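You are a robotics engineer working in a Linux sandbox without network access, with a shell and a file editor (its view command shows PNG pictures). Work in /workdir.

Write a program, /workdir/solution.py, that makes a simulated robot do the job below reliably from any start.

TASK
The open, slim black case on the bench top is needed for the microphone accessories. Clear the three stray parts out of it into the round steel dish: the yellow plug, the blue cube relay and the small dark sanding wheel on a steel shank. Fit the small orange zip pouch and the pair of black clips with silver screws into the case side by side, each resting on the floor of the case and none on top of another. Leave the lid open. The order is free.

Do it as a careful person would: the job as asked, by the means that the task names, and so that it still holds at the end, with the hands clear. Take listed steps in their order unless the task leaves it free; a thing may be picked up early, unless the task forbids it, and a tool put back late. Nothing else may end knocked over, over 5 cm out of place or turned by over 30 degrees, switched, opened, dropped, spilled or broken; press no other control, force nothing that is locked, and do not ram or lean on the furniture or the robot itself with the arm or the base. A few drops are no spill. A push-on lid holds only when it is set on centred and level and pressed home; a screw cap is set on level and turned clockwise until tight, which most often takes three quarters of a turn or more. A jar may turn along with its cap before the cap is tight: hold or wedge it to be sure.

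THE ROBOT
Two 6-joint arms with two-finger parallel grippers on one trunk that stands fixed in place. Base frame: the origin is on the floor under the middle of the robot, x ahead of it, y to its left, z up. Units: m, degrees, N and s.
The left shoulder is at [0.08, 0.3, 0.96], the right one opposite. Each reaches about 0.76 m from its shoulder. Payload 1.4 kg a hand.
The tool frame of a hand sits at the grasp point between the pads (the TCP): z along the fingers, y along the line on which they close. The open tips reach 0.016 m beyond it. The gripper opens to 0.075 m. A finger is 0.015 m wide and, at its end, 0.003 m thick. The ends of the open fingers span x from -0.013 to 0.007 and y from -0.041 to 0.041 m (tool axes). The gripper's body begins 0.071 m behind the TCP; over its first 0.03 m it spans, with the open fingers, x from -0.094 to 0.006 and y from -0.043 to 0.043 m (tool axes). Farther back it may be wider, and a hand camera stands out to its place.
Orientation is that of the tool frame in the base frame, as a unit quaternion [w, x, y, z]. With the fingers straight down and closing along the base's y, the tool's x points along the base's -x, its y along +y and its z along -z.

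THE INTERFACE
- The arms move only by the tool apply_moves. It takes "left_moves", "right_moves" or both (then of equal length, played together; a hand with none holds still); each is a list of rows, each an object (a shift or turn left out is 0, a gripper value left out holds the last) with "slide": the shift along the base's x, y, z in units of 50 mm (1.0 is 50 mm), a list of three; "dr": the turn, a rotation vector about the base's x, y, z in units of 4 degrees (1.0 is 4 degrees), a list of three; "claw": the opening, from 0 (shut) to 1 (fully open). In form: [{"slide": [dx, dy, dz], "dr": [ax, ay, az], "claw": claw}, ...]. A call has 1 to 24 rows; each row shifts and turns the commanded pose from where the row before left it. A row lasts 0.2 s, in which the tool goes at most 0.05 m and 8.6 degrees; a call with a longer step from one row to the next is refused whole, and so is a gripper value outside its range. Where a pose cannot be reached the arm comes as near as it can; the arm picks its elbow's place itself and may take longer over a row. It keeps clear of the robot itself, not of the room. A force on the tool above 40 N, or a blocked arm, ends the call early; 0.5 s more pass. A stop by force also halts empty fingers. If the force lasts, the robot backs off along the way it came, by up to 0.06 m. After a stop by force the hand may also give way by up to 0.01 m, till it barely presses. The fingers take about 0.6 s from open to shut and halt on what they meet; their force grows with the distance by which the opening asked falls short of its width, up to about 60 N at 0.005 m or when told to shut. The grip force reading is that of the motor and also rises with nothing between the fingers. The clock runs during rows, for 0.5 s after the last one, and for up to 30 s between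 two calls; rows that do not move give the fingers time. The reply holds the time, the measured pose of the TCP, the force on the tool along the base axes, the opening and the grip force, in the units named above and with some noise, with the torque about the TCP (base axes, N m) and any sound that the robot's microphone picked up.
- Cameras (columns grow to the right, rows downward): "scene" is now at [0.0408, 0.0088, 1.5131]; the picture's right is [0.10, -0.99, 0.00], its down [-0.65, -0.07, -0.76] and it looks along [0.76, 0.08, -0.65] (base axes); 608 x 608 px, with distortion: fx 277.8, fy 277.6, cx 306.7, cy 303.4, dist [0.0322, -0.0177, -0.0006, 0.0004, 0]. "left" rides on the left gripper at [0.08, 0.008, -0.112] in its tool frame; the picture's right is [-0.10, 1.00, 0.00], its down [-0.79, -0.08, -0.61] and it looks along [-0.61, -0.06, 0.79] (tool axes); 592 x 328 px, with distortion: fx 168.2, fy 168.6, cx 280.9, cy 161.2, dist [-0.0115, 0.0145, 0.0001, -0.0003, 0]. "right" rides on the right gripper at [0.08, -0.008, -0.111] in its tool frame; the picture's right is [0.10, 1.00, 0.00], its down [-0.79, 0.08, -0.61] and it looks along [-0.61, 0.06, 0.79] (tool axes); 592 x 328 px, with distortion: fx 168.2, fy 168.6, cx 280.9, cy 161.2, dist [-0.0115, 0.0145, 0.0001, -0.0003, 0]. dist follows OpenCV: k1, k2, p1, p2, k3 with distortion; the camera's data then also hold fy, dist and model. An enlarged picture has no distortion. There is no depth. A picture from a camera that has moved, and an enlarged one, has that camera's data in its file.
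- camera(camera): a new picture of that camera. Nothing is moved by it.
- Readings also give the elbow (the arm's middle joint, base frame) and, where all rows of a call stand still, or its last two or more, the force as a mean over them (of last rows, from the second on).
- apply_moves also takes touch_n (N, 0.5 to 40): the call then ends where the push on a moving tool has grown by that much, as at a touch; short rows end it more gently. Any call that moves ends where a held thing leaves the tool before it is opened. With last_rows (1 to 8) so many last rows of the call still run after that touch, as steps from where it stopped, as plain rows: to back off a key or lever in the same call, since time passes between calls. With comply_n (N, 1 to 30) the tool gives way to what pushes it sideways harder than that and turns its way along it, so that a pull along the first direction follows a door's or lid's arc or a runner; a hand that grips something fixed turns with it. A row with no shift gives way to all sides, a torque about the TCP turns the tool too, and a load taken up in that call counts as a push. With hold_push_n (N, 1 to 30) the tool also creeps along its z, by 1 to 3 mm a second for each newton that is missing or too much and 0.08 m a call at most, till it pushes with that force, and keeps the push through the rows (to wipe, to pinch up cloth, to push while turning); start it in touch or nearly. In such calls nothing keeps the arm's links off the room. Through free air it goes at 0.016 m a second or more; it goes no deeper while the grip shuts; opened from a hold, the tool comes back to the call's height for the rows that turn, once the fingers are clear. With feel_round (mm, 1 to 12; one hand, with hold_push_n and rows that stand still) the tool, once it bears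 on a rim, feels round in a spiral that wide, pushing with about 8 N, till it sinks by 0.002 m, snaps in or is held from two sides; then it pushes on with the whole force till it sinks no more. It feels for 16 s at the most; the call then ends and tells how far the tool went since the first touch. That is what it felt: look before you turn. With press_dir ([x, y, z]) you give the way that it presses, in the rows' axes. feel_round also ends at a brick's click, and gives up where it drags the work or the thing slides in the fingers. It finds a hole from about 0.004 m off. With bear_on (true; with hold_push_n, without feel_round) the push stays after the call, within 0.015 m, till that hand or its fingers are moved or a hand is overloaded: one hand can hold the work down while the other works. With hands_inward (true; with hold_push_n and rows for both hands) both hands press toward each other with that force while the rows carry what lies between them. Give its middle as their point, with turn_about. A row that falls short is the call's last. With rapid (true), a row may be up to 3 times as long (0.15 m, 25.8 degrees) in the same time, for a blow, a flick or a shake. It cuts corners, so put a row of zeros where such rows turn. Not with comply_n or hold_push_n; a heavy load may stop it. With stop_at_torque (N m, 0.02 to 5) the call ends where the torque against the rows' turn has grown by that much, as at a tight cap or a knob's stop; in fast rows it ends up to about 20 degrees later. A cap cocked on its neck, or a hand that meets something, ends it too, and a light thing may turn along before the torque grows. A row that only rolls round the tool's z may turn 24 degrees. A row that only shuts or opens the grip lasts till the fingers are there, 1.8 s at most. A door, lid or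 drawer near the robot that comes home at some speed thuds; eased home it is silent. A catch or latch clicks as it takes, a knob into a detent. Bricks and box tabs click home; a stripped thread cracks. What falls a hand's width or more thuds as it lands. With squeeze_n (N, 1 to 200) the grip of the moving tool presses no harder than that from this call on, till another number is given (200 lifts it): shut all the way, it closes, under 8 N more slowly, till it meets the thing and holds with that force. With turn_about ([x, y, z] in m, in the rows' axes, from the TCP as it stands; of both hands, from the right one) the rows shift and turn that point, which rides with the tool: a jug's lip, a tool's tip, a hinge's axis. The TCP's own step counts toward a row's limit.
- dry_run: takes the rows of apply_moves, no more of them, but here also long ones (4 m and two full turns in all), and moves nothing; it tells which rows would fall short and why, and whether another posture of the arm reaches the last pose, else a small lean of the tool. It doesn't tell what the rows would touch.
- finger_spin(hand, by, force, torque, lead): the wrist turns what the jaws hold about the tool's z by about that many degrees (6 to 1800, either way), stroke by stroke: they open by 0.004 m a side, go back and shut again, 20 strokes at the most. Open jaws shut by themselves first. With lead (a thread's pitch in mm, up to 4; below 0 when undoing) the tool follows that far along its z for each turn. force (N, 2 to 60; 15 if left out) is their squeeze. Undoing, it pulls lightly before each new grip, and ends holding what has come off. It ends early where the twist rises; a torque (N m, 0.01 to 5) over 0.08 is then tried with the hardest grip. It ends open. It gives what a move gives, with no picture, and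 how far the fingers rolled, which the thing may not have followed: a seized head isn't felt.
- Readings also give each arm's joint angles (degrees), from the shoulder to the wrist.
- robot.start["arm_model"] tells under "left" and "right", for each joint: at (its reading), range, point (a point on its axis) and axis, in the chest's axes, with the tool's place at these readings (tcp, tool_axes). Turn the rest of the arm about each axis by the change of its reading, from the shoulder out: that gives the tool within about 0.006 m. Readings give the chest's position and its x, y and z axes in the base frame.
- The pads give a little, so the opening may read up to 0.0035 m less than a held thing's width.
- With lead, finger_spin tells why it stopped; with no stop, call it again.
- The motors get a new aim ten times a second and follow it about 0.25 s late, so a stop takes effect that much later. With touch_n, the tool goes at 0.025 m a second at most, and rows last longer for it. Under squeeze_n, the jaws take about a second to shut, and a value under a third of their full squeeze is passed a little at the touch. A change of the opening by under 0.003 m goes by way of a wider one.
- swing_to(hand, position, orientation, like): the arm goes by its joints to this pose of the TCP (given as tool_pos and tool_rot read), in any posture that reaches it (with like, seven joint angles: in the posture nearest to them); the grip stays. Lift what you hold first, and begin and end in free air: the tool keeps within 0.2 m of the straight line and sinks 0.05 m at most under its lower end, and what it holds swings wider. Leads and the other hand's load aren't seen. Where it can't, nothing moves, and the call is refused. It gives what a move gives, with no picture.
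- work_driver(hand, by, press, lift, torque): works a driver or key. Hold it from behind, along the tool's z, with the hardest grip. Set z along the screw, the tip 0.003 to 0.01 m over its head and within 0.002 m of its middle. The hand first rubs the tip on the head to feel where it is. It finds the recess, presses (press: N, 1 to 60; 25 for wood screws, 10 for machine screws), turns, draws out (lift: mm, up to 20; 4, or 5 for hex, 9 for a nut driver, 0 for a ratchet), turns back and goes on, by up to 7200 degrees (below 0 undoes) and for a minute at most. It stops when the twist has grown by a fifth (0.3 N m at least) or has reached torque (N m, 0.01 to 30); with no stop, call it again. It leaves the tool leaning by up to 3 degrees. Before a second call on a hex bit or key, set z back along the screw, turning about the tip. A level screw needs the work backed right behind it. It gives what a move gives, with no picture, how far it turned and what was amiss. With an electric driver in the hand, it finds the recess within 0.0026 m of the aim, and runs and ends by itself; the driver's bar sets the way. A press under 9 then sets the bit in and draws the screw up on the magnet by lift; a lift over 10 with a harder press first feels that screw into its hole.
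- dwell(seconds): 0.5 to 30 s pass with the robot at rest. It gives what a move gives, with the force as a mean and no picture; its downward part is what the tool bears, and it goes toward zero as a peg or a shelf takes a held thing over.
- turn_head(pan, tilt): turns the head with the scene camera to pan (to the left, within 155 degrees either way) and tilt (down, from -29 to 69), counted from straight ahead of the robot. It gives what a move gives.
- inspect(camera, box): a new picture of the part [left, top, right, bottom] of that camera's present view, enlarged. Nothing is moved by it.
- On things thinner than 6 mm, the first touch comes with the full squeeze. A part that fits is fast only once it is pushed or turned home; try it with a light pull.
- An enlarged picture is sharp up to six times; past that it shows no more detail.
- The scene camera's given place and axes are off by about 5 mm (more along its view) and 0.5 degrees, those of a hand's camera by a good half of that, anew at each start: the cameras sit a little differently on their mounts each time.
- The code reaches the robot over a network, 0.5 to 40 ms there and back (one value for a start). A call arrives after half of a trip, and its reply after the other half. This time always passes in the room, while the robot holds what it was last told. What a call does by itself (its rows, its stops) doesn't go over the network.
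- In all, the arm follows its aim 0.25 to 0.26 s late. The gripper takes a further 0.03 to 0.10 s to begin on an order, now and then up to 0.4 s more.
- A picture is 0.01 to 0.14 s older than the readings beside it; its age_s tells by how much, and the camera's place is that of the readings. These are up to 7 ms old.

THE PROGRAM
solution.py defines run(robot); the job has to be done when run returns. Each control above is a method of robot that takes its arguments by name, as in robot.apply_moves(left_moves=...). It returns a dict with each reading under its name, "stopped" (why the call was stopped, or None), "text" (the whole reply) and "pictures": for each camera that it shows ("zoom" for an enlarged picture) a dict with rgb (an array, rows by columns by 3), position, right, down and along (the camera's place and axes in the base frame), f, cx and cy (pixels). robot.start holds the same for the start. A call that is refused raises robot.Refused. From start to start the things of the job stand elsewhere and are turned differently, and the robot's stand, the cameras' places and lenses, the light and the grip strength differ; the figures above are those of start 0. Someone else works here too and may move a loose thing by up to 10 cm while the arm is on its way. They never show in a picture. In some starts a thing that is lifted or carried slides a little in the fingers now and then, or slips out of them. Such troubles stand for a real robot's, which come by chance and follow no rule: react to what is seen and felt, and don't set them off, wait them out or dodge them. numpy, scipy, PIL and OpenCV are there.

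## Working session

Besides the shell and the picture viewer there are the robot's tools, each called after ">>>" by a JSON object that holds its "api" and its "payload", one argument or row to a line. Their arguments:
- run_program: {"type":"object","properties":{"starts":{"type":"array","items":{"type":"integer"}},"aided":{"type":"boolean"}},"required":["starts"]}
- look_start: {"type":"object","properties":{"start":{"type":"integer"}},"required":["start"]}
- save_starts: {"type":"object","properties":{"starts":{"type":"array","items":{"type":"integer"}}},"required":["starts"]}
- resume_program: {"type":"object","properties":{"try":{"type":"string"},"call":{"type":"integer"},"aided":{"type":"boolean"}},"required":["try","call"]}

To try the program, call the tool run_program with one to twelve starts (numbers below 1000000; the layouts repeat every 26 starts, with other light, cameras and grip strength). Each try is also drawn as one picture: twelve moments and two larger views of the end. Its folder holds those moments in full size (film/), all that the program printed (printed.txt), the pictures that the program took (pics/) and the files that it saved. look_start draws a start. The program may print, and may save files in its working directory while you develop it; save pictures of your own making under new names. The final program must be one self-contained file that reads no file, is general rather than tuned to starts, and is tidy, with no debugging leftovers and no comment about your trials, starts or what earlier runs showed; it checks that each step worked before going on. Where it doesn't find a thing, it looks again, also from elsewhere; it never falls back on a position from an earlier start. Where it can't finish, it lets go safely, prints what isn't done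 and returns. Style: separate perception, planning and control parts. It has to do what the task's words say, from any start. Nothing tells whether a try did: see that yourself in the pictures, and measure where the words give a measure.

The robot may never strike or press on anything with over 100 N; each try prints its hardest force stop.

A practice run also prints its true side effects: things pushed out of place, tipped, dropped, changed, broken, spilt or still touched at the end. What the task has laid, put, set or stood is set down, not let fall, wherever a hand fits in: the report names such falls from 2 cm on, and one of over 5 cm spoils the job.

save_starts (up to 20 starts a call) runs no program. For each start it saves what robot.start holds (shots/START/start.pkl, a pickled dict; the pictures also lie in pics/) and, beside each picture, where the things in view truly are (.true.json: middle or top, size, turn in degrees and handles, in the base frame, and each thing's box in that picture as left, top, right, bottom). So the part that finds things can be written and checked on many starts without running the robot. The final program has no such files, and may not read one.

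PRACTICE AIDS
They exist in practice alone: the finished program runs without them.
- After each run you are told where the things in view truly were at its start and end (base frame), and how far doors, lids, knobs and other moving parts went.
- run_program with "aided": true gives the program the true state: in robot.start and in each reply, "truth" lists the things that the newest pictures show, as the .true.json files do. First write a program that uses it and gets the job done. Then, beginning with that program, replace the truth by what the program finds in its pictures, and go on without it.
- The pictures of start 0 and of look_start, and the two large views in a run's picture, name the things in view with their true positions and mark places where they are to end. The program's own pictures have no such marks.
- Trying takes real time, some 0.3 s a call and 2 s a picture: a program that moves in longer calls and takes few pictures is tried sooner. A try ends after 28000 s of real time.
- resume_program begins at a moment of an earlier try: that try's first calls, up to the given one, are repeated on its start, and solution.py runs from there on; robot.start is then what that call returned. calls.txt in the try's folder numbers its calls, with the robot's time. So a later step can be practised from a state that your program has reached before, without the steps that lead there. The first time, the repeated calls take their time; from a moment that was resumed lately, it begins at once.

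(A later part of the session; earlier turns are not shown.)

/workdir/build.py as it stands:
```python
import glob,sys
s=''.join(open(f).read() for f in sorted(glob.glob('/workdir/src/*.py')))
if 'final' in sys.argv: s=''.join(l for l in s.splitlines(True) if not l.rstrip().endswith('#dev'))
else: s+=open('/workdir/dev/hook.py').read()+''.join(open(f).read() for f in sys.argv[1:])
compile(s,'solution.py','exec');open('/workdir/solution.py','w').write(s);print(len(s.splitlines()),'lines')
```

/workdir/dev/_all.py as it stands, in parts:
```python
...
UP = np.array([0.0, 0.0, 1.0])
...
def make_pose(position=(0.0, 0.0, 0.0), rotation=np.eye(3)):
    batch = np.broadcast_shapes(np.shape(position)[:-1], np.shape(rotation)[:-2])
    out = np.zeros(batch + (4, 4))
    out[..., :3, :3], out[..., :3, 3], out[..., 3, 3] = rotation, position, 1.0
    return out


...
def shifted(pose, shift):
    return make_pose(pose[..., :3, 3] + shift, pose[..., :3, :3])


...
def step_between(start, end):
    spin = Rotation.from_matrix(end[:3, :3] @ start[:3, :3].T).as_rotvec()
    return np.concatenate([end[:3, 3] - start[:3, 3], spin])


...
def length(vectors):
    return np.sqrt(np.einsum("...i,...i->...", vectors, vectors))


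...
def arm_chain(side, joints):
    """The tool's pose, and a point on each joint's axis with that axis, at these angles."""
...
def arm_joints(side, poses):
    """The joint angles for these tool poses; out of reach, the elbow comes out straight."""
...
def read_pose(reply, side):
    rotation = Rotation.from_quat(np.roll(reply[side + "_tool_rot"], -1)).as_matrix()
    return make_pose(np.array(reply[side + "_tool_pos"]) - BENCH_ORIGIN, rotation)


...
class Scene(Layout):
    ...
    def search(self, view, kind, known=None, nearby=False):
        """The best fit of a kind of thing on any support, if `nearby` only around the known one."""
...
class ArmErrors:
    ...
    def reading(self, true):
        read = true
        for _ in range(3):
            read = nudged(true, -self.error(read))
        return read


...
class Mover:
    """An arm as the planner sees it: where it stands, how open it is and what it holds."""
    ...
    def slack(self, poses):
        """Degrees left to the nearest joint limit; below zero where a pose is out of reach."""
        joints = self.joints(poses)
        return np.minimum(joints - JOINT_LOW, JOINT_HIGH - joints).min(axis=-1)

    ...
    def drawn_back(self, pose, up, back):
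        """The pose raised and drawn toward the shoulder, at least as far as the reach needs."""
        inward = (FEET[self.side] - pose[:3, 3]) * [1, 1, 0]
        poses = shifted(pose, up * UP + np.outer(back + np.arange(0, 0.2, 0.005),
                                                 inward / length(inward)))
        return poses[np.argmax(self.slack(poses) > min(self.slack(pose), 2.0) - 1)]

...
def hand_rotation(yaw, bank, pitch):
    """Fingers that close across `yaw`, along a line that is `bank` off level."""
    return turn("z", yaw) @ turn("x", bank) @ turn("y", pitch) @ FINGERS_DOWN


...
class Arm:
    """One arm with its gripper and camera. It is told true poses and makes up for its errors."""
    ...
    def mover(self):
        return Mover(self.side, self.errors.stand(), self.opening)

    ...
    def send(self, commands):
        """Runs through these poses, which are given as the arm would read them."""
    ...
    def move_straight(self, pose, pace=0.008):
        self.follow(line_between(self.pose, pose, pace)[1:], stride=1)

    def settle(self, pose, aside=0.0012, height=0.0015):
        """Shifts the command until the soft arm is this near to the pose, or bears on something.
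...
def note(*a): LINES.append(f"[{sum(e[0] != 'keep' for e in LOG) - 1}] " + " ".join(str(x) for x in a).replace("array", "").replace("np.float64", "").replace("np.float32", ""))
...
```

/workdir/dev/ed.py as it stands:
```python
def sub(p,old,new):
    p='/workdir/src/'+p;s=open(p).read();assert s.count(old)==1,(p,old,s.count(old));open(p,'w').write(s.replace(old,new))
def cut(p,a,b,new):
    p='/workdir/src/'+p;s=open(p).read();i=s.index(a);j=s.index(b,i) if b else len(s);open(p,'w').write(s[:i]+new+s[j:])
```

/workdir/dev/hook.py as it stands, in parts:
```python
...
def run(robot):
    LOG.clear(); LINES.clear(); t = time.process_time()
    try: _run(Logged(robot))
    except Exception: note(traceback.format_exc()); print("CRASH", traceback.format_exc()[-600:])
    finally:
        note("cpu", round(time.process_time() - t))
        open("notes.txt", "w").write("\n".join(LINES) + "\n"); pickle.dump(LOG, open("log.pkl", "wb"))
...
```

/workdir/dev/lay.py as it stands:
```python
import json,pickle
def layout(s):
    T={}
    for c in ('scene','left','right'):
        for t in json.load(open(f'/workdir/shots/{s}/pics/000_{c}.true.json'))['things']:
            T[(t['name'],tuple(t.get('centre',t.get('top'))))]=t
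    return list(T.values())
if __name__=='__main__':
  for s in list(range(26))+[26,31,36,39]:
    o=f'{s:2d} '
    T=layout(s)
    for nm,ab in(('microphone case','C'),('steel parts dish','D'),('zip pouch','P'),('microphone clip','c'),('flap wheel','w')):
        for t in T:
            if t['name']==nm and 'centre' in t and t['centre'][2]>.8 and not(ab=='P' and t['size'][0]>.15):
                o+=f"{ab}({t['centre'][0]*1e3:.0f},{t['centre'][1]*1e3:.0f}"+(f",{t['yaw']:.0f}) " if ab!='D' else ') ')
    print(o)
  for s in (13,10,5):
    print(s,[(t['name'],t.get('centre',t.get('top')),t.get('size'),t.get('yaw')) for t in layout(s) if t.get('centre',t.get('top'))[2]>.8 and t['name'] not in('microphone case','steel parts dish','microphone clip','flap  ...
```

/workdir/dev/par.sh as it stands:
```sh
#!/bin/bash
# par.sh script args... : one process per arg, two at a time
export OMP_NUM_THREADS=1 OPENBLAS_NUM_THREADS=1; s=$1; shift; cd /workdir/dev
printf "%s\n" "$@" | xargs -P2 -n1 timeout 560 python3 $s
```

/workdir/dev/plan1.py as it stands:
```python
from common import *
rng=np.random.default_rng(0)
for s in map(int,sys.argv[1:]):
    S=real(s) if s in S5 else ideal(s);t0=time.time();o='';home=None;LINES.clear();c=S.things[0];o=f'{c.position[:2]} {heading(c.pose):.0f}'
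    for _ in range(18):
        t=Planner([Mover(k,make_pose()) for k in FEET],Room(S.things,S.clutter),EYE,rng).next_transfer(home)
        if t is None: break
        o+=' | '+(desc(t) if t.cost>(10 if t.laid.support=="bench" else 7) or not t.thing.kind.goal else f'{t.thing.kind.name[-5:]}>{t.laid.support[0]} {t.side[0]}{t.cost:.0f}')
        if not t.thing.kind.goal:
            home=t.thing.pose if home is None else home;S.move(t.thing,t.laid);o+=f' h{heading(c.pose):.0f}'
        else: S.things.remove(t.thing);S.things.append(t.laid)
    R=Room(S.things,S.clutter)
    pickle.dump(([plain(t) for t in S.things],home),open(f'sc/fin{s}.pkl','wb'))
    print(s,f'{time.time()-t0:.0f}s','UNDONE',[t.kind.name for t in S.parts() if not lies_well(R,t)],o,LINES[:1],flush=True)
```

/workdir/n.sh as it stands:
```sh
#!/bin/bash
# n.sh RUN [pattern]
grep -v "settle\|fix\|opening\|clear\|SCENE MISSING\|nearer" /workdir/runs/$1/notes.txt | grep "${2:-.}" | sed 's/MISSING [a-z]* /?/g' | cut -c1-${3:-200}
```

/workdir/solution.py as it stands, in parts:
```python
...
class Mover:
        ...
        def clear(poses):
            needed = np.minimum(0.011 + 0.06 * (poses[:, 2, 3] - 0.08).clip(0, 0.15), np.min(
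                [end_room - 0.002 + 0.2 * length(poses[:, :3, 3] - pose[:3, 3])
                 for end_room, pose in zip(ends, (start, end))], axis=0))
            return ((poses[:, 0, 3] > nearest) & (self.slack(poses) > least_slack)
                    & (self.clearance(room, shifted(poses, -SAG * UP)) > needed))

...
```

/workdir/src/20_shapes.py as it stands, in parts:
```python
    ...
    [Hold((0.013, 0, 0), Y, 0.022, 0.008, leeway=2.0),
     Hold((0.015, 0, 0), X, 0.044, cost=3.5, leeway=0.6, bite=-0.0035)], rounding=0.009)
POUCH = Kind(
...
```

```bash
cd /workdir/dev && cat > st1.py <<'EOF'
import re,glob,sys,numpy as np
G=[];R=[]
for f in sum([glob.glob(f'/workdir/runs/{p}/notes.txt') for p in sys.argv[1:]],[]):
    L=[l for l in open(f)];k=0
    for l in L:
        if 'PLAN' in l: k=0;case='case>' in l
        m=re.search(r'settle (\d) miss \[(.*?)\].*bent ([\d.]+)',l)
        if m:
            k+=1;v=[int(m[1])]+list(map(float,m[2].split()))+[float(m[3])]
            if k==2 and not case:G.append(v)
            if k==4:R.append(v)
np.set_printoptions(precision=1,suppress=True)
for n,A in(('grasp',G),('release',R)):
    A=np.array(A);print(n,len(A),'iters',np.bincount(A[:,0].astype(int)),'xy',np.percentile(np.hypot(A[:,1],A[:,2]),[50,80,90,97,100]),'z',np.percentile(A[:,3],[0,3,10,50,90,97,100]),'bent>1.7',(A[:,4]>=1.7).sum())
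EOF
python3 st1.py '01[123]*'; cat drop.py
```

```text
grasp 134 iters [ 2  8 33 31 60] xy [0.8 1.4 2.2 3.8 8.7] z [-9.8 -4.6 -2.  -0.4  1.2  2.8  6.5] bent>1.7 10
release 99 iters [12  8 12  6 61] xy [ 1.5  3.1  4.   5.9 30.3] z [-52.9 -19.5  -5.1  -1.8   0.3   1.1   1.8] bent>1.7 20

_lay = Job.lay_down; DROPPED = {}
def _drop(self, arm, plan):
    key = plan.thing.kind.name
    if plan.laid.support == "bench" or DROPPED.get(key, 0) >= (3 if plan.thing.kind is CLIP else 2 if plan.thing.kind is POUCH else 1): return _lay(self, arm, plan)
    DROPPED[key] = DROPPED.get(key, 0) + 1
    way = replace(arm.mover, load=plan.load).way(self.room, arm.aim, plan.release.above_full)
    if way is None: return _lay(self, arm, plan)
    mid = (way @ plan.grip.in_hand)[:, :3, 3] * [1, 1, 0] + [0, 0, 0.029]
    ok = np.flatnonzero(self.room.sideways_distance(mid) < 0.5 * plan.thing.kind.radius)
    k = np.random.default_rng().choice(ok) if len(ok) else len(way) - 1
    arm.follow(way[:k + 1]); arm.open_to(0.07); note("DROP", key, mid[k] * 1e3)
    arm.move_straight(arm.mover.drawn_back(arm.pose, 0.03, 0.0))
    plan.release = Stop(arm.pose, 0.07, 0.0, arm.pose, arm.pose)
Job.lay_down = _drop
```

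```bash
cd /workdir && cat > dev/exp_settle.py <<'EOF'

def settle_j(self, pose, weights, gain=0.9, aside=0.0012, height=0.0015):
    joints, lead = arm_joints(self.side, self.errors.reading(pose)), np.zeros(6)
    tool, points, axes = arm_chain(self.side, joints)
    effects = np.radians(np.cross(axes, tool[:3, 3] - points)).T
    for k in range(5):
        miss = pose[:3, 3] - self.pose[:3, 3]
        if length(miss[:2]) < aside and abs(miss[2] - 0.0005) < height: break
        if weights is None: lead += gain * (joints - arm_joints(self.side, read_pose(self.reply, self.side)))
        else: lead += gain * np.array(weights) * (np.linalg.pinv(effects * weights) @ miss)
        self.send([arm_chain(self.side, joints + lead)[0]])
def _run(robot):
    arm = Arm(robot, "right"); rng = np.random.default_rng(1); n = 0
    arm.move_straight(shifted(arm.pose, 0.15 * UP), 0.03)
    while n < 16:
        pose = make_pose(rng.uniform([0.55, -0.35, 0.085], [0.66, -0.12, 0.1]), hand_rotation(rng.uniform(-40, 60), 0, rng.uniform(20, 50)))
        if arm.mover.slack(pose) < 3 or arm.mover.joints(pose)[2] > 60: continue
        top = arm.mover.drawn_back(pose, 0.045, 0.0); n += 1
        for v, w in enumerate(("old", [1, 1, 0, 1, 0, 0], None, [1, 1, 0, 1, 1.5, 0])):
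            with suppress(Setback):
                arm.move_straight(shifted(top, (-0.05, -0.03, 0.03)), 0.05); arm.move_straight(top, 0.02); arm.move_straight(pose)
                first = (pose - arm.pose)[:3, 3] * 1e3; k = len(LOG)
                arm.settle(pose) if w == "old" else settle_j(arm, pose, w)
                note("RES", v, len(LOG) - k, *first.round(1), *((pose - arm.pose)[:3, 3] * 1e3).round(1), np.degrees(length(step_between(pose, arm.pose)[3:])).round(1))
EOF
python3 build.py dev/exp_settle.py
```

```text
2435 lines
```

>>> {"api": "run_program", "payload": {
  "starts": [3],
  "aided": true
}}

```text
start 3: the program ran to its end; ended at 2 s after 1 calls; force stops 0; side effects: none; picture: runs/014_start3/film.png
truly, at the start (base frame, m): flap wheel middle [0.62, 0.171, 0.864], turned -93.0 degrees; steel parts dish middle [0.513, -0.004, 0.861], turned 177.0 degrees; relay middle [0.629, 0.239, 0.867], turned -93.0 degrees; power connector middle [0.632, 0.293, 0.861], turned -93.0 degrees; zip pouch middle [0.51, 0.34, 0.851], turned 159.0 degrees; microphone case top [0.654, 0.247, 0.854], turned -94.0 degrees; microphone clip middle [0.506, 0.164, 0.853], turned -59.0 degrees; microphone clip middle [0.511, 0.246, 0.853], turned -45.0 degrees; microphone case middle [0.654, 0.247, 0.855], turned -94.0 degrees; borescope case right catch middle [0.553, 0.538, 0.873], turned to -0.0 degrees (shut 0.0, open 85.0); tool case middle [0.589, -0.455, 0.655], turned -88.0 degrees; microphone case lid middle [0.744, 0.24, 0.929], turned to 99.8 degrees (shut 0.0, open 100.0); tool case middle [0.589, -0.455, 0.615], turned -89.0 degrees; tool case middle [0.589, -0.455, 0.575], turned -90.0 degrees; zip pouch middle [0.6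, -0.255, 0.54], turned -90.0 degrees; parts box middle [0.59, -0.07, 0.615], turned -92.0 degrees
truly, at the end (base frame, m): flap wheel middle [0.62, 0.171, 0.864], turned -93.0 degrees; steel parts dish middle [0.513, -0.004, 0.861], turned 177.0 degrees; relay middle [0.629, 0.239, 0.867], turned -93.0 degrees; power connector middle [0.632, 0.293, 0.861], turned -93.0 degrees; zip pouch middle [0.51, 0.34, 0.851], turned 159.0 degrees; microphone case top [0.654, 0.247, 0.854], turned -94.0 degrees; microphone clip middle [0.506, 0.164, 0.853], turned -59.0 degrees; microphone clip middle [0.511, 0.246, 0.853], turned -45.0 degrees; microphone case middle [0.654, 0.247, 0.855], turned -94.0 degrees; borescope case right catch middle [0.553, 0.538, 0.873], turned to -0.0 degrees (shut 0.0, open 85.0); microphone case lid middle [0.744, 0.24, 0.929], turned to 99.8 degrees (shut 0.0, open 100.0); borescope case left catch middle [0.553, 0.682, 0.873], turned to -0.0 degrees (shut 0.0, open 85.0); tool case middle [0.589, -0.455, 0.655], turned -88.0 degrees; borescope case middle [0.718, 0.61, 0.867], turned -90.0 degrees
truly, parts that move: borescope case right catch turns from 0 (shut) to 85 (open) degrees: -0 at the start, -0 to -0 on the way, -0 at the end; microphone case lid turns from 0 (shut) to 100 (open) degrees: 99.8 at the start, 99.8 to 99.8 on the way, 99.8 at the end; borescope case left catch turns from 0 (shut) to 85 (open) degrees: -0 at the start, -0 to -0 on the way, -0 at the end
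CRASH follow(line_between(self.pose, pose, pace)[1:], stride=1)
    ~~~~~~~~~~~^^^^^^^^^^^^^^^^^^^^^^^^^^^^^^^^^^^^^^^^^^^^^^^^^^^
  File "solution.py", line 1996, in follow
    self.send([self.errors.reading(pose) for pose in way[::-stride][::-1]])
    ~~~~~~~~~^^^^^^^^^^^^^^^^^^^^^^^^^^^^^^^^^^^^^^^^^^^^^^^^^^^^^^^^^^^^^^
  File "solution.py", line 1993, in send
    self.play(rows[first:first + ROWS_A_CALL])
    ~~~~~~~~~^^^^^^^^^^^^^^^^^^^^^^^^^^^^^^^^^
  File "solution.py", line 1976, in play
    raise Setback(f"the {self.side} arm stopped short")
<run_path>.Setback: the right arm stopped short
```

```bash
cd /workdir && sed -i 's/    arm.move_straight(shifted(arm.pose, 0.15 \* UP), 0.03)/    arm.follow(arm.mover.leg(arm.pose, arm.posture(CALIBRATING[1])))/' dev/exp_settle.py && python3 build.py dev/exp_settle.py
```

```text
2435 lines
```

>>> {"api": "run_program", "payload": {
  "starts": [3],
  "aided": true
}}

```text
start 3: the simulator could not run this start; take another
```

```bash
cd /workdir; python3 build.py; grep -c SETB runs/015_start3/notes.txt; python3 - <<'EOF'
import numpy as np
A=np.array([list(map(float,l.split()[2:])) for l in open('/workdir/runs/015_start3/notes.txt') if 'RES ' in l])
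np.set_printoptions(precision=1,suppress=True,linewidth=200)
print('first',A[:,2:5].mean(0),A[:,2:5].std(0))
for v in range(4):
    B=A[A[:,0]==v];print(v,len(B),'calls',B[:,1].mean().round(1),'xy',np.sort(np.hypot(B[:,5],B[:,6])),'\n   z',np.sort(B[:,7]),'rot',B[:,8].mean().round(1),B[:,8].max())
EOF
```

```text
2411 linesgrep: runs/015_start3/notes.txt: No such file or directory
Traceback (most recent call last):
  File "<stdin>", line 2, in <module>
FileNotFoundError: [Errno 2] No such file or directory: '/workdir/runs/015_start3/notes.txt'
```

```bash
cd /workdir/dev && cat > t.py <<'EOF'
from common import *
m=Mover('right',make_pose());rng=np.random.default_rng(1)
for lo,hi in((-40,60),(140,240)):
    P=make_pose(rng.uniform([0.55,-0.35,0.085],[0.66,-0.12,0.1],(20000,3)),hand_rotation(rng.uniform(lo,hi,20000),0,rng.uniform(20,50,20000)))
    print(lo,hi,((m.slack(P)>=3)&(m.joints(P)[:,2]<=60)).mean())
EOF
timeout 60 python3 t.py; ls ../runs | tail -3; ls -la ../runs/015* 2>/dev/null; ps aux --sort=-%cpu | head -5; grep -n "while" ../src/*.py
```

```text
-40 60 0.0
140 240 0.00325
013_start3
014_start3
015_start3
total 136
drwxr-xr-x  4 agent agent   4096 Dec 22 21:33 .
drwxr-xr-x 47 agent agent   4096 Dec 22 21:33 ..
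drwxr-xr-x  2 agent agent   4096 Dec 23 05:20 .link
drwxr-xr-x  2 agent agent   4096 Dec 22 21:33 pics
-rw-r--r--  1 agent agent      0 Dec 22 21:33 printed.txt
-rw-r--r--  1 agent agent 119772 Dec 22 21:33 solution.py
USER       PID %CPU %MEM    VSZ   RSS TTY      STAT START   TIME COMMAND
root         1  0.2  0.3  66376 13724 ?        S<Ll Dec22   2:24 /process_api --firecracker-init --addr 0.0.0.0:2024 --max-ws-buffer-size 32768 --block-local-connections --log-vsock-port 5002 --control-vsock-port 5001 --listen-vsock-port 2024 --tcp-readiness-only --auth-required
root      6604  0.1  0.0      0     0 ?        I    05:20   0:00 [kdamond.0]
root        43  0.0  0.0      0     0 ?        SN   Dec22   0:06 [khugepaged]
../src/20_shapes.py:178:    score: float = 0.0  # how well it fits a picture; 0 while it is only expected here
../src/40_find.py:94:        while spread > 0.0002:
../src/60_room.py:138:    while short[-1] != route[-1]:
../src/70_plan.py:230:    while len(tried) < 4 and cost_of(cheapest(transfers)) + 2 * len(tried) < cost_of(cheapest(tried)):
../src/75_steps.py:46:    If the hands cannot work in the case where it stands, it is drawn nearer or turned for a while."""
../src/90_job.py:243:        while all(map(self.scene.vessel, VESSELS)):
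```

```bash
cd /workdir/dev && rm exp_settle.py && python3 - <<'EOF'
from ed import *
sub('20_shapes.py','X, 0.044, cost=3.5, leeway=0.6','X, 0.044, cost=5.0, leeway=0.6')
s=open('hook.py').read()
s=s.replace('''    LOG.clear(); LINES.clear(); t = time.process_time()
''','''    LOG.clear(); LINES.clear(); t = time.process_time(); w = time.time()
    import signal
    def late(*a): raise TimeoutError("watchdog")
    with suppress(Exception): signal.signal(signal.SIGALRM, late); signal.alarm(2400)
''').replace('note("cpu", round(time.process_time() - t))','note("cpu", round(time.process_time() - t), "wall", round(time.time() - w))')
open('hook.py','w').write(s)
EOF
timeout 150 ./par.sh plan1.py 1 4 7 18 21 23 | cut -c1-400; cd ..; grep -h cpu runs/012*/notes.txt; for d in runs/012*; do stat -c '%y %n' $d/solution.py $d/notes.txt | cut -c12-19,36-; done; python3 build.py
```

```text
1 13s UNDONE [] [0.67 0.25] -91 | relay>d l4 |  plug>d l6 | wheel>dish(591,-156) l 9.0+3.8 [b0 t50 w44|b6 t55] | pouch>c l3 |  clip>c l1 |  clip>c l2 []
4 14s UNDONE [] [0.67 0.2 ] -91 | relay>d l3 |  plug>d l5 | wheel>bench(535,32) l 6.2+5.7 [b-25 t25 w22|b-18 t19] | wheel>d r3 | pouch>c l4 |  clip>c l1 |  clip>c l2 []
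7 11s UNDONE [] [0.67 0.15] -91 | relay>d l3 |  plug>d l6 | wheel>dish(544,-160) l 8.1+4.8 [b-5 t40 w44|b6 t48] | pouch>c l4 |  clip>c l2 |  clip>c l1 []
18 20s UNDONE [] [0.67 0.15] -91 | relay>d l4 |  plug>b l8 |  plug>d r3 | wheel>bench(518,-26) l 8.4+9.1 [b-25 t25 w22|b30 t30] | wheel>d r7 | pouch>c l4 |  clip>c l1 |  clip>c l2 []
21 21s UNDONE [] [0.66 0.15] -91 | relay>d l5 |  plug>b l6 |  plug>d r2 | wheel>bench(524,-52) l 7.1+6.9 [b-25 t25 w22|b-20 t20] | wheel>d r4 | pouch>c l4 |  clip>c l2 |  clip>c l2 []
23 22s UNDONE [] [0.67 0.15] -91 | relay>d l5 |  plug>b l6 |  plug>d r1 | wheel>bench(544,-64) l 8.1+4.7 [b-5 t40 w44|b0 t39] | wheel>d r3 | pouch>c l4 |  clip>c l1 |  clip>c l2 []
[359] cpu 262
[284] cpu 100
[350] cpu 465
[425] cpu 245
[390] cpu 195
19:25:51 runs/012_start31/solution.py
19:54:54 runs/012_start31/notes.txt
19:25:48 runs/012_start35/solution.py
19:43:26 runs/012_start35/notes.txt
19:25:51 runs/012_start36/solution.py
20:01:38 runs/012_start36/notes.txt
19:27:25 runs/012_start41/solution.py
19:57:44 runs/012_start41/notes.txt
19:25:50 runs/012_start50/solution.py
19:52:55 runs/012_start50/notes.txt
2414 lines
```

```bash
cd /workdir; sed -i 's/signal.signal(signal.SIGALRM, late); signal.alarm(2400)/signal.signal(signal.SIGVTALRM, late); signal.setitimer(signal.ITIMER_VIRTUAL, 1200)/; s/"wall", round(time.time() - w))/"wall", round(time.time() - w), "MB", __import__("resource").getrusage(0).ru_maxrss >> 10)/' dev/hook.py; python3 build.py; free -m; nproc; for d in runs/00[59]* runs/01[013]*; do echo $d $(stat -c '%y' $d/solution.py $d/log.pkl $d/film.png 2>/dev/null| cut -c12-19) $(tail -1 $d/calls.txt | cut -c1-40) $(grep -h cpu $d/notes.txt 2>/dev/null); done; df -h . | tail -1
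```

```text
2414 lines
               total        used        free      shared  buff/cache   available
Mem:            3984         319        3610          13         284        3665
Swap:              0           0           0
2
runs/005_start10 13:44:36 13:45:49 00:00:00 44 55.7 s apply_moves
runs/005_start11 13:44:34 13:45:49 00:00:00 44 55.9 s apply_moves
runs/005_start12 13:45:25 13:46:40 00:00:00 44 55.4 s apply_moves
runs/005_start13 13:45:29 13:46:43 00:00:00 44 55.4 s apply_moves
runs/005_start15 13:46:10 13:47:11 00:00:00 44 55.4 s apply_moves
runs/005_start20 13:46:13 13:47:12 00:00:00 44 55.6 s apply_moves
runs/005_start21 13:46:12 13:47:15 00:00:00 44 56.4 s apply_moves
runs/005_start22 13:45:30 13:46:41 00:00:00 44 56.7 s apply_moves
runs/005_start24 13:46:09 13:47:10 00:00:00 44 56.4 s apply_moves
runs/005_start25 13:44:37 13:45:50 00:00:00 44 55.9 s apply_moves
runs/005_start3 13:44:36 13:45:49 00:00:00 44 55.4 s apply_moves
runs/005_start5 13:45:30 13:46:41 00:00:00 44 55.4 s apply_moves
runs/009_start13 15:11:58 15:25:00 00:00:00 339 507.9 s inspect [339] cpu 113
runs/009_start5 15:11:56 15:51:42 00:00:00 995 1690.2 s apply_moves [995] cpu 562
runs/010_start1 16:01:52 16:09:14 00:00:00 213 337.6 s inspect [213] cpu 79
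runs/010_start2 16:01:53 16:09:52 00:00:00 219 348.1 s inspect [219] cpu 94
runs/010_start4 16:02:31 16:10:32 00:00:00 234 378.3 s inspect [234] cpu 85
runs/010_start6 16:01:52 16:14:19 00:00:00 301 537.7 s inspect [301] cpu 183
runs/010_start8 16:02:32 16:09:48 00:00:00 223 342.4 s inspect [223] cpu 75
runs/010_start9 16:01:50 16:30:53 00:00:00 739 1305.2 s apply_moves [739] cpu 472
runs/011_start13 18:33:37 18:48:52 00:00:00 302 547.9 s inspect [302] cpu 190
runs/011_start15 18:33:35 18:55:45 00:00:00 420 834.0 s apply_moves [420] cpu 297
runs/011_start5 18:33:37 18:48:15 00:00:00 155 463.3 s inspect [155] cpu 327
runs/011_start7 18:33:36 18:42:06 00:00:00 191 315.9 s inspect [191] cpu 83
runs/013_start16 20:26:27 20:43:14 00:00:00 369 633.4 s inspect [369] cpu 165
runs/013_start22 20:26:28 21:11:18 00:00:00 656 1560.2 s inspect [656] cpu 681
runs/013_start3 20:26:27 20:54:26 00:00:00 567 1050.1 s inspect [567] cpu 357
/dev/vda        252G  5.6G   76G   7% /
```

>>> {"api": "run_program", "payload": {
  "starts": [62,72,77,59,70,52,75]
}}

```text
start 62: the program ran to its end; ended at 821 s after 400 calls; force stops 0; side effects: none; picture: runs/016_start62/film.png
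truly, at the start (base frame, m): steel parts dish middle [0.616, -0.104, 0.861], turned 104.0 degrees; power connector middle [0.667, 0.165, 0.861], turned 99.0 degrees; zip pouch middle [0.487, 0.33, 0.851], turned -112.0 degrees; microphone clip middle [0.489, 0.097, 0.853], turned 162.0 degrees; microphone clip middle [0.481, 0.175, 0.853], turned -74.0 degrees; microphone case lid middle [0.546, 0.194, 0.929], turned to 100.0 degrees (shut 0.0, open 100.0); borescope case right catch middle [0.553, 0.488, 0.873], turned to -0.0 degrees (shut 0.0, open 85.0); microphone case middle [0.635, 0.206, 0.855], turned 98.0 degrees; tool case middle [0.589, -0.505, 0.655], turned -88.0 degrees; borescope case left catch middle [0.553, 0.632, 0.873], turned to -0.0 degrees (shut 0.0, open 85.0); parts box middle [0.59, -0.12, 0.615], turned -92.0 degrees; tool case middle [0.589, -0.505, 0.615], turned -89.0 degrees; zip pouch middle [0.6, -0.305, 0.54], turned -90.0 degrees; borescope case middle [0.718, 0.56, 0.867], turned -90.0 degrees; tool case middle [0.589, -0.505, 0.575], turned -90.0 degrees; borescope middle [0.708, 0.562, 0.868], turned -87.0 degrees
truly, at the end (base frame, m): flap wheel middle [0.608, -0.12, 0.864], turned -128.0 degrees; steel parts dish middle [0.616, -0.104, 0.861], turned 104.0 degrees; relay middle [0.598, -0.09, 0.867], turned 146.0 degrees; power connector middle [0.646, -0.127, 0.861], turned -146.0 degrees; zip pouch middle [0.635, 0.181, 0.865], turned 103.0 degrees; microphone case top [0.623, 0.201, 0.854], turned 98.0 degrees; microphone clip middle [0.611, 0.264, 0.867], turned 10.0 degrees; microphone clip middle [0.641, 0.101, 0.867], turned -169.0 degrees; borescope case right catch middle [0.553, 0.488, 0.873], turned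 to -0.0 degrees (shut 0.0, open 85.0); borescope case left catch middle [0.553, 0.632, 0.873], turned to -0.0 degrees (shut 0.0, open 85.0); microphone case lid middle [0.534, 0.189, 0.929], turned to 99.4 degrees (shut 0.0, open 100.0)
truly, parts that move: microphone case lid turns from 0 (shut) to 100 (open) degrees: 100 at the start, 98.5 to 100 on the way, 99.4 at the end; borescope case right catch turns from 0 (shut) to 85 (open) degrees: -0 at the start, -0 to -0 on the way, -0 at the end; borescope case left catch turns from 0 (shut) to 85 (open) degrees: -0 at the start, -0 to -0 on the way, -0 at the end; borescope case lid turns from 0 (shut) to 108 (open) degrees: 108 at the start, 108 to 108 on the way, 108 at the end
The job is done.

start 72: the program ran to its end; ended at 780 s after 368 calls; force stops 0; side effects: none; picture: runs/016_start72/film.png
truly, at the start (base frame, m): steel parts dish middle [0.574, -0.152, 0.861], turned -6.0 degrees; power connector middle [0.684, 0.157, 0.861], turned 100.0 degrees; zip pouch middle [0.5, 0.281, 0.851], turned 13.0 degrees; microphone clip middle [0.504, 0.114, 0.853], turned -29.0 degrees; microphone clip middle [0.479, 0.22, 0.853], turned 6.0 degrees; microphone case lid middle [0.562, 0.182, 0.929], turned to 100.0 degrees (shut 0.0, open 100.0); borescope case right catch middle [0.553, 0.488, 0.873], turned to -0.0 degrees (shut 0.0, open 85.0); microphone case middle [0.651, 0.197, 0.855], turned 99.0 degrees; tool case middle [0.589, -0.505, 0.655], turned -88.0 degrees; borescope case left catch middle [0.553, 0.632, 0.873], turned to -0.0 degrees (shut 0.0, open 85.0); parts box middle [0.59, -0.12, 0.615], turned -92.0 degrees; tool case middle [0.589, -0.505, 0.615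], turned -89.0 degrees; zip pouch middle [0.6, -0.305, 0.54], turned -90.0 degrees; borescope case middle [0.718, 0.56, 0.867], turned -90.0 degrees; tool case middle [0.589, -0.505, 0.575], turned -90.0 degrees; borescope middle [0.708, 0.562, 0.868], turned -87.0 degrees
truly, at the end (base frame, m): flap wheel middle [0.558, -0.187, 0.864], turned 159.0 degrees; steel parts dish middle [0.574, -0.152, 0.861], turned -6.0 degrees; relay middle [0.566, -0.137, 0.867], turned 146.0 degrees; power connector middle [0.605, -0.169, 0.861], turned -131.0 degrees; zip pouch middle [0.659, 0.131, 0.865], turned -74.0 degrees; microphone case top [0.639, 0.19, 0.854], turned 99.0 degrees; microphone clip middle [0.628, 0.202, 0.867], turned -174.0 degrees; microphone clip middle [0.608, 0.27, 0.867], turned -82.0 degrees; borescope case right catch middle [0.553, 0.488, 0.873], turned to -0.0 degrees (shut 0.0, open 85.0); borescope case left catch middle [0.553, 0.632, 0.873], turned to -0.0 degrees (shut 0.0, open 85.0); microphone case lid middle [0.55, 0.176, 0.929], turned to 100.0 degrees (shut 0.0, open 100.0)
truly, parts that move: microphone case lid turns from 0 (shut) to 100 (open) degrees: 100 at the start, 98.6 to 100 on the way, 100 at the end; borescope case right catch turns from 0 (shut) to 85 (open) degrees: -0 at the start, -0 to -0 on the way, -0 at the end; borescope case left catch turns from 0 (shut) to 85 (open) degrees: -0 at the start, -0 to -0 on the way, -0 at the end; borescope case lid turns from 0 (shut) to 108 (open) degrees: 108 at the start, 108 to 108 on the way, 108 at the end
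The job is done.

start 77: the program ran to its end; ended at 639 s after 342 calls; force stops 0; side effects: none; picture: runs/016_start77/film.png
truly, at the start (base frame, m): flap wheel middle [0.774, 0.134, 0.865], turned 2.0 degrees; steel parts dish middle [0.537, -0.159, 0.861], turned -168.0 degrees; relay middle [0.707, 0.131, 0.867], turned 2.0 degrees; power connector middle [0.652, 0.129, 0.861], turned 2.0 degrees; zip pouch middle [0.518, 0.314, 0.851], turned 50.0 degrees; microphone case top [0.696, 0.156, 0.854], turned 1.0 degrees; microphone clip middle [0.496, 0.068, 0.853], turned -25.0 degrees; microphone clip middle [0.495, 0.219, 0.853], turned 24.0 degrees; borescope case right catch middle [0.553, 0.488, 0.873], turned to -0.0 degrees (shut 0.0, open 85.0); microphone case lid middle [0.694, 0.246, 0.929], turned to 100.0 degrees (shut 0.0, open 100.0); microphone case middle [0.696, 0.156, 0.855], turned 1.0 degrees; tool case middle [0.589, -0.505, 0.655], turned -88.0 degrees; borescope case left catch middle [0.553, 0.632, 0.873], turned to -0.0 degrees (shut 0.0, open 85.0); parts box middle [0.59, -0.12, 0.615], turned -92.0 degrees; tool case middle [0.589, -0.505, 0.615], turned -89.0 degrees; zip pouch middle [0.6, -0.305, 0.54], turned -90.0 degrees
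truly, at the end (base frame, m): flap wheel middle [0.512, -0.163, 0.864], turned -26.0 degrees; steel parts dish middle [0.537, -0.159, 0.861], turned -168.0 degrees; relay middle [0.555, -0.128, 0.867], turned -53.0 degrees; power connector middle [0.575, -0.174, 0.861], turned 36.0 degrees; zip pouch middle [0.748, 0.132, 0.865], turned -6.0 degrees; microphone case top [0.689, 0.153, 0.854], turned -12.0 degrees; microphone clip middle [0.668, 0.179, 0.867], turned -8.0 degrees; microphone clip middle [0.655, 0.135, 0.867], turned -5.0 degrees; borescope case right catch middle [0.553, 0.488, 0.873], turned to -0.0 degrees (shut 0.0, open 85.0); borescope case left catch middle [0.553, 0.632, 0.873], turned to -0.0 degrees (shut 0.0, open 85.0); tool case middle [0.589, -0.505, 0.655], turned -88.0 degrees
truly, parts that move: borescope case right catch turns from 0 (shut) to 85 (open) degrees: -0 at the start, -0 to -0 on the way, -0 at the end; microphone case lid turns from 0 (shut) to 100 (open) degrees: 100 at the start, 100 to 100 on the way, 100 at the end; borescope case left catch turns from 0 (shut) to 85 (open) degrees: -0 at the start, -0 to -0 on the way, -0 at the end; borescope case lid turns from 0 (shut) to 108 (open) degrees: 108 at the start, 108 to 108 on the way, 108 at the end
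The job is done.

start 59: the program ran to its end; ended at 314 s after 181 calls; force stops 0; side effects: none; picture: runs/016_start59/film.png
truly, at the start (base frame, m): flap wheel middle [0.64, 0.073, 0.865], turned -90.0 degrees; steel parts dish middle [0.538, -0.138, 0.861], turned -93.0 degrees; relay middle [0.64, 0.14, 0.867], turned -90.0 degrees; power connector middle [0.64, 0.195, 0.861], turned -90.0 degrees; zip pouch middle [0.473, 0.242, 0.851], turned 89.0 degrees; microphone case top [0.665, 0.15, 0.854], turned -91.0 degrees; microphone clip middle [0.534, 0.057, 0.853], turned 120.0 degrees; microphone clip middle [0.496, 0.121, 0.853], turned -8.0 degrees; borescope case right catch middle [0.553, 0.438, 0.873], turned to -0.0 degrees (shut 0.0, open 85.0); microphone case middle [0.665, 0.15, 0.855], turned -91.0 degrees; borescope case left catch middle [0.553, 0.582, 0.873], turned to -0.0 degrees (shut 0.0, open 85.0); parts box middle [0.59, -0.17, 0.615], turned -92.0 degrees; borescope case middle [0.718, 0.51, 0.867], turned -90.0 degrees; microphone case lid middle [0.755, 0.148, 0.929], turned to 100.0 degrees (shut 0.0, open 100.0); tool case middle [0.589, -0.555, 0.655], turned -88.0 degrees; zip pouch middle [0.6, -0.355, 0.54], turned -90.0 degrees
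truly, at the end (base frame, m): flap wheel middle [0.548, -0.166, 0.864], turned -150.0 degrees; steel parts dish middle [0.538, -0.138, 0.861], turned -93.0 degrees; relay middle [0.57, -0.127, 0.867], turned -124.0 degrees; power connector middle [0.522, -0.125, 0.861], turned -123.0 degrees; zip pouch middle [0.664, 0.107, 0.865], turned 124.0 degrees; microphone case top [0.665, 0.15, 0.854], turned -91.0 degrees; microphone clip middle [0.671, 0.239, 0.867], turned -175.0 degrees; microphone clip middle [0.669, 0.19, 0.867], turned -2.0 degrees; borescope case right catch middle [0.553, 0.438, 0.873], turned to -0.0 degrees (shut 0.0, open 85.0); borescope case left catch middle [0.553, 0.582, 0.873], turned to -0.0 degrees (shut 0.0, open 85.0)
truly, parts that move: borescope case right catch turns from 0 (shut) to 85 (open) degrees: -0 at the start, -0 to -0 on the way, -0 at the end; borescope case left catch turns from 0 (shut) to 85 (open) degrees: -0 at the start, -0 to -0 on the way, -0 at the end; microphone case lid turns from 0 (shut) to 100 (open) degrees: 100 at the start, 100 to 100 on the way, 100 at the end; borescope case lid turns from 0 (shut) to 108 (open) degrees: 108 at the start, 108 to 108 on the way, 108 at the end
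The job is done.

start 70: the program ran to its end; ended at 413 s after 252 calls; force stops 0; side effects: none; picture: runs/016_start70/film.png
truly, at the start (base frame, m): flap wheel middle [0.64, 0.073, 0.865], turned -90.0 degrees; steel parts dish middle [0.629, -0.094, 0.861], turned 82.0 degrees; relay middle [0.64, 0.14, 0.867], turned -90.0 degrees; power connector middle [0.64, 0.195, 0.861], turned -90.0 degrees; zip pouch middle [0.513, 0.226, 0.851], turned 25.0 degrees; microphone case top [0.665, 0.15, 0.854], turned -91.0 degrees; microphone clip middle [0.541, 0.068, 0.853], turned 2.0 degrees; microphone clip middle [0.525, 0.134, 0.853], turned -111.0 degrees; borescope case right catch middle [0.553, 0.438, 0.873], turned to -0.0 degrees (shut 0.0, open 85.0); microphone case middle [0.665, 0.15, 0.855], turned -91.0 degrees; borescope case left catch middle [0.553, 0.582, 0.873], turned to -0.0 degrees (shut 0.0, open 85.0); parts box middle [0.59, -0.17, 0.615], turned -92.0 degrees; borescope case middle [0.718, 0.51, 0.867], turned -90.0 degrees; microphone case lid middle [0.755, 0.148, 0.929], turned to 100.0 degrees (shut 0.0, open 100.0); tool case middle [0.589, -0.555, 0.655], turned -88.0 degrees; zip pouch middle [0.6, -0.355, 0.54], turned -90.0 degrees
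truly, at the end (base frame, m): flap wheel middle [0.663, -0.11, 0.864], turned -125.0 degrees; steel parts dish middle [0.628, -0.094, 0.861], turned 81.0 degrees; relay middle [0.597, -0.092, 0.867], turned -126.0 degrees; power connector middle [0.64, -0.072, 0.861], turned -155.0 degrees; zip pouch middle [0.669, 0.122, 0.865], turned -69.0 degrees; microphone case top [0.665, 0.15, 0.854], turned -91.0 degrees; microphone clip middle [0.675, 0.2, 0.867], turned -6.0 degrees; microphone clip middle [0.661, 0.244, 0.867], turned -170.0 degrees; borescope case right catch middle [0.553, 0.438, 0.873], turned to -0.0 degrees (shut 0.0, open 85.0); borescope case left catch middle [0.553, 0.582, 0.873], turned to -0.0 degrees (shut 0.0, open 85.0)
truly, parts that move: borescope case right catch turns from 0 (shut) to 85 (open) degrees: -0 at the start, -0 to -0 on the way, -0 at the end; borescope case left catch turns from 0 (shut) to 85 (open) degrees: -0 at the start, -0 to -0 on the way, -0 at the end; microphone case lid turns from 0 (shut) to 100 (open) degrees: 100 at the start, 100 to 100 on the way, 100 at the end; borescope case lid turns from 0 (shut) to 108 (open) degrees: 108 at the start, 108 to 108 on the way, 108 at the end
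The job is done.

start 52: the program ran to its end; ended at 445 s after 276 calls; force stops 0; side effects: none; picture: runs/016_start52/film.png
truly, at the start (base frame, m): flap wheel middle [0.64, 0.123, 0.865], turned -90.0 degrees; steel parts dish middle [0.636, -0.134, 0.861], turned 65.0 degrees; relay middle [0.64, 0.19, 0.867], turned -90.0 degrees; power connector middle [0.64, 0.245, 0.861], turned -90.0 degrees; zip pouch middle [0.501, 0.299, 0.851], turned 20.0 degrees; microphone case top [0.665, 0.2, 0.854], turned -91.0 degrees; microphone clip middle [0.486, 0.08, 0.853], turned 148.0 degrees; microphone clip middle [0.485, 0.189, 0.853], turned 117.0 degrees; borescope case right catch middle [0.553, 0.488, 0.873], turned to -0.0 degrees (shut 0.0, open 85.0); microphone case middle [0.665, 0.2, 0.855], turned -91.0 degrees; tool case middle [0.589, -0.505, 0.655], turned -88.0 degrees; borescope case left catch middle [0.553, 0.632, 0.873], turned to -0.0 degrees (shut 0.0, open 85.0); microphone case lid middle [0.755, 0.198, 0.929], turned to 100.0 degrees (shut 0.0, open 100.0); parts box middle [0.59, -0.12, 0.615], turned -92.0 degrees; tool case middle [0.589, -0.505, 0.615], turned -89.0 degrees; zip pouch middle [0.6, -0.305, 0.54], turned -90.0 degrees
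truly, at the end (base frame, m): flap wheel middle [0.642, -0.168, 0.864], turned 7.0 degrees; steel parts dish middle [0.636, -0.134, 0.861], turned 65.0 degrees; relay middle [0.6, -0.15, 0.867], turned -165.0 degrees; power connector middle [0.625, -0.11, 0.861], turned -125.0 degrees; zip pouch middle [0.664, 0.147, 0.865], turned -68.0 degrees; microphone case top [0.665, 0.2, 0.854], turned -91.0 degrees; microphone clip middle [0.661, 0.232, 0.867], turned -173.0 degrees; microphone clip middle [0.667, 0.275, 0.867], turned 180.0 degrees; borescope case right catch middle [0.553, 0.488, 0.873], turned to -0.0 degrees (shut 0.0, open 85.0); borescope case left catch middle [0.553, 0.632, 0.873], turned to -0.0 degrees (shut 0.0, open 85.0)
truly, parts that move: borescope case right catch turns from 0 (shut) to 85 (open) degrees: -0 at the start, -0 to -0 on the way, -0 at the end; borescope case left catch turns from 0 (shut) to 85 (open) degrees: -0 at the start, -0 to -0 on the way, -0 at the end; microphone case lid turns from 0 (shut) to 100 (open) degrees: 100 at the start, 99.9 to 100 on the way, 100 at the end; borescope case lid turns from 0 (shut) to 108 (open) degrees: 108 at the start, 108 to 108 on the way, 108 at the end
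The job is done.

start 75: the program ran to its end; ended at 390 s after 224 calls; force stops 0; side effects: none; picture: runs/016_start75/film.png
truly, at the start (base frame, m): flap wheel middle [0.64, 0.073, 0.865], turned -90.0 degrees; steel parts dish middle [0.528, -0.195, 0.861], turned 82.0 degrees; relay middle [0.64, 0.14, 0.867], turned -90.0 degrees; power connector middle [0.64, 0.195, 0.861], turned -90.0 degrees; zip pouch middle [0.514, 0.222, 0.851], turned 167.0 degrees; microphone case top [0.665, 0.15, 0.854], turned -91.0 degrees; microphone clip middle [0.503, 0.02, 0.853], turned -63.0 degrees; microphone clip middle [0.499, 0.134, 0.853], turned -167.0 degrees; borescope case right catch middle [0.553, 0.438, 0.873], turned to -0.0 degrees (shut 0.0, open 85.0); microphone case middle [0.665, 0.15, 0.855], turned -91.0 degrees; borescope case left catch middle [0.553, 0.582, 0.873], turned to -0.0 degrees (shut 0.0, open 85.0); parts box middle [0.59, -0.17, 0.615], turned -92.0 degrees; borescope case middle [0.718, 0.51, 0.867], turned -90.0 degrees; microphone case lid middle [0.755, 0.148, 0.929], turned to 100.0 degrees (shut 0.0, open 100.0); tool case middle [0.589, -0.555, 0.655], turned -88.0 degrees; zip pouch middle [0.6, -0.355, 0.54], turned -90.0 degrees
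truly, at the end (base frame, m): flap wheel middle [0.556, -0.208, 0.864], turned -133.0 degrees; steel parts dish middle [0.528, -0.195, 0.861], turned 82.0 degrees; relay middle [0.553, -0.172, 0.867], turned -140.0 degrees; power connector middle [0.502, -0.19, 0.861], turned -123.0 degrees; zip pouch middle [0.66, 0.211, 0.865], turned -94.0 degrees; microphone case top [0.663, 0.151, 0.854], turned -92.0 degrees; microphone clip middle [0.654, 0.069, 0.867], turned -8.0 degrees; microphone clip middle [0.655, 0.121, 0.867], turned 179.0 degrees; borescope case right catch middle [0.553, 0.438, 0.873], turned to -0.0 degrees (shut 0.0, open 85.0); borescope case left catch middle [0.553, 0.582, 0.873], turned to -0.0 degrees (shut 0.0, open 85.0); borescope middle [0.708, 0.512, 0.868], turned -87.0 degrees
truly, parts that move: borescope case right catch turns from 0 (shut) to 85 (open) degrees: -0 at the start, -0 to -0 on the way, -0 at the end; borescope case left catch turns from 0 (shut) to 85 (open) degrees: -0 at the start, -0 to -0 on the way, -0 at the end; microphone case lid turns from 0 (shut) to 100 (open) degrees: 100 at the start, 100 to 100 on the way, 100 at the end; borescope case lid turns from 0 (shut) to 108 (open) degrees: 108 at the start, 108 to 108 on the way, 108 at the end
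The job is done.
```

```bash
cd /workdir; for d in runs/016*; do echo == $d; ./n.sh $(basename $d) "SETB\|STOP\|RESY\|LOOK\|again\|cpu\|FALL" 130; done
```

```text
== runs/016_start52
[276] cpu 110 wall 1092 MB 539
== runs/016_start59
[181] cpu 85 wall 777 MB 504
== runs/016_start62
[273] LOOK 1.0 [536.9 -11.7 175.4]
[283] SETBACK the fingers do not get to the orange pouch
[397] LOOK 0.9 [528.  139.8 210.4]
[400] cpu 335 wall 1995 MB 600
== runs/016_start70
[252] cpu 101 wall 988 MB 526
== runs/016_start72
[226]    again sanding wheel [((0.05), 2)] 0.23 135
[226] SETBACK the sanding wheel is not to be seen
[279] STOP [20.3  0.6] None None
[280] STOP [20.4  0.6] None None
[281] STOP [20.6  0.8] None None
[282] STOP [21.6  0.8] None None
[364] LOOK 0.98 [698.2 147.8 181.4]
[368] cpu 321 wall 1972 MB 583
== runs/016_start75
[119]    again sanding wheel [((0.07), 6)] 0.09 114
[119] SETBACK the sanding wheel is not to be seen
[129]    again sanding wheel [((0.06), 7)] 0.1 123
[224] cpu 104 wall 943 MB 518
== runs/016_start77
[209] STOP [24.  1.] stopped in row 8 (left hand): the held thing left the tool; the commanded pose is now the measured one None
[209] SETBACK the left arm stopped short
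[209] SETBACK the orange pouch has slipped
[342] cpu 229 wall 1498 MB 567
```

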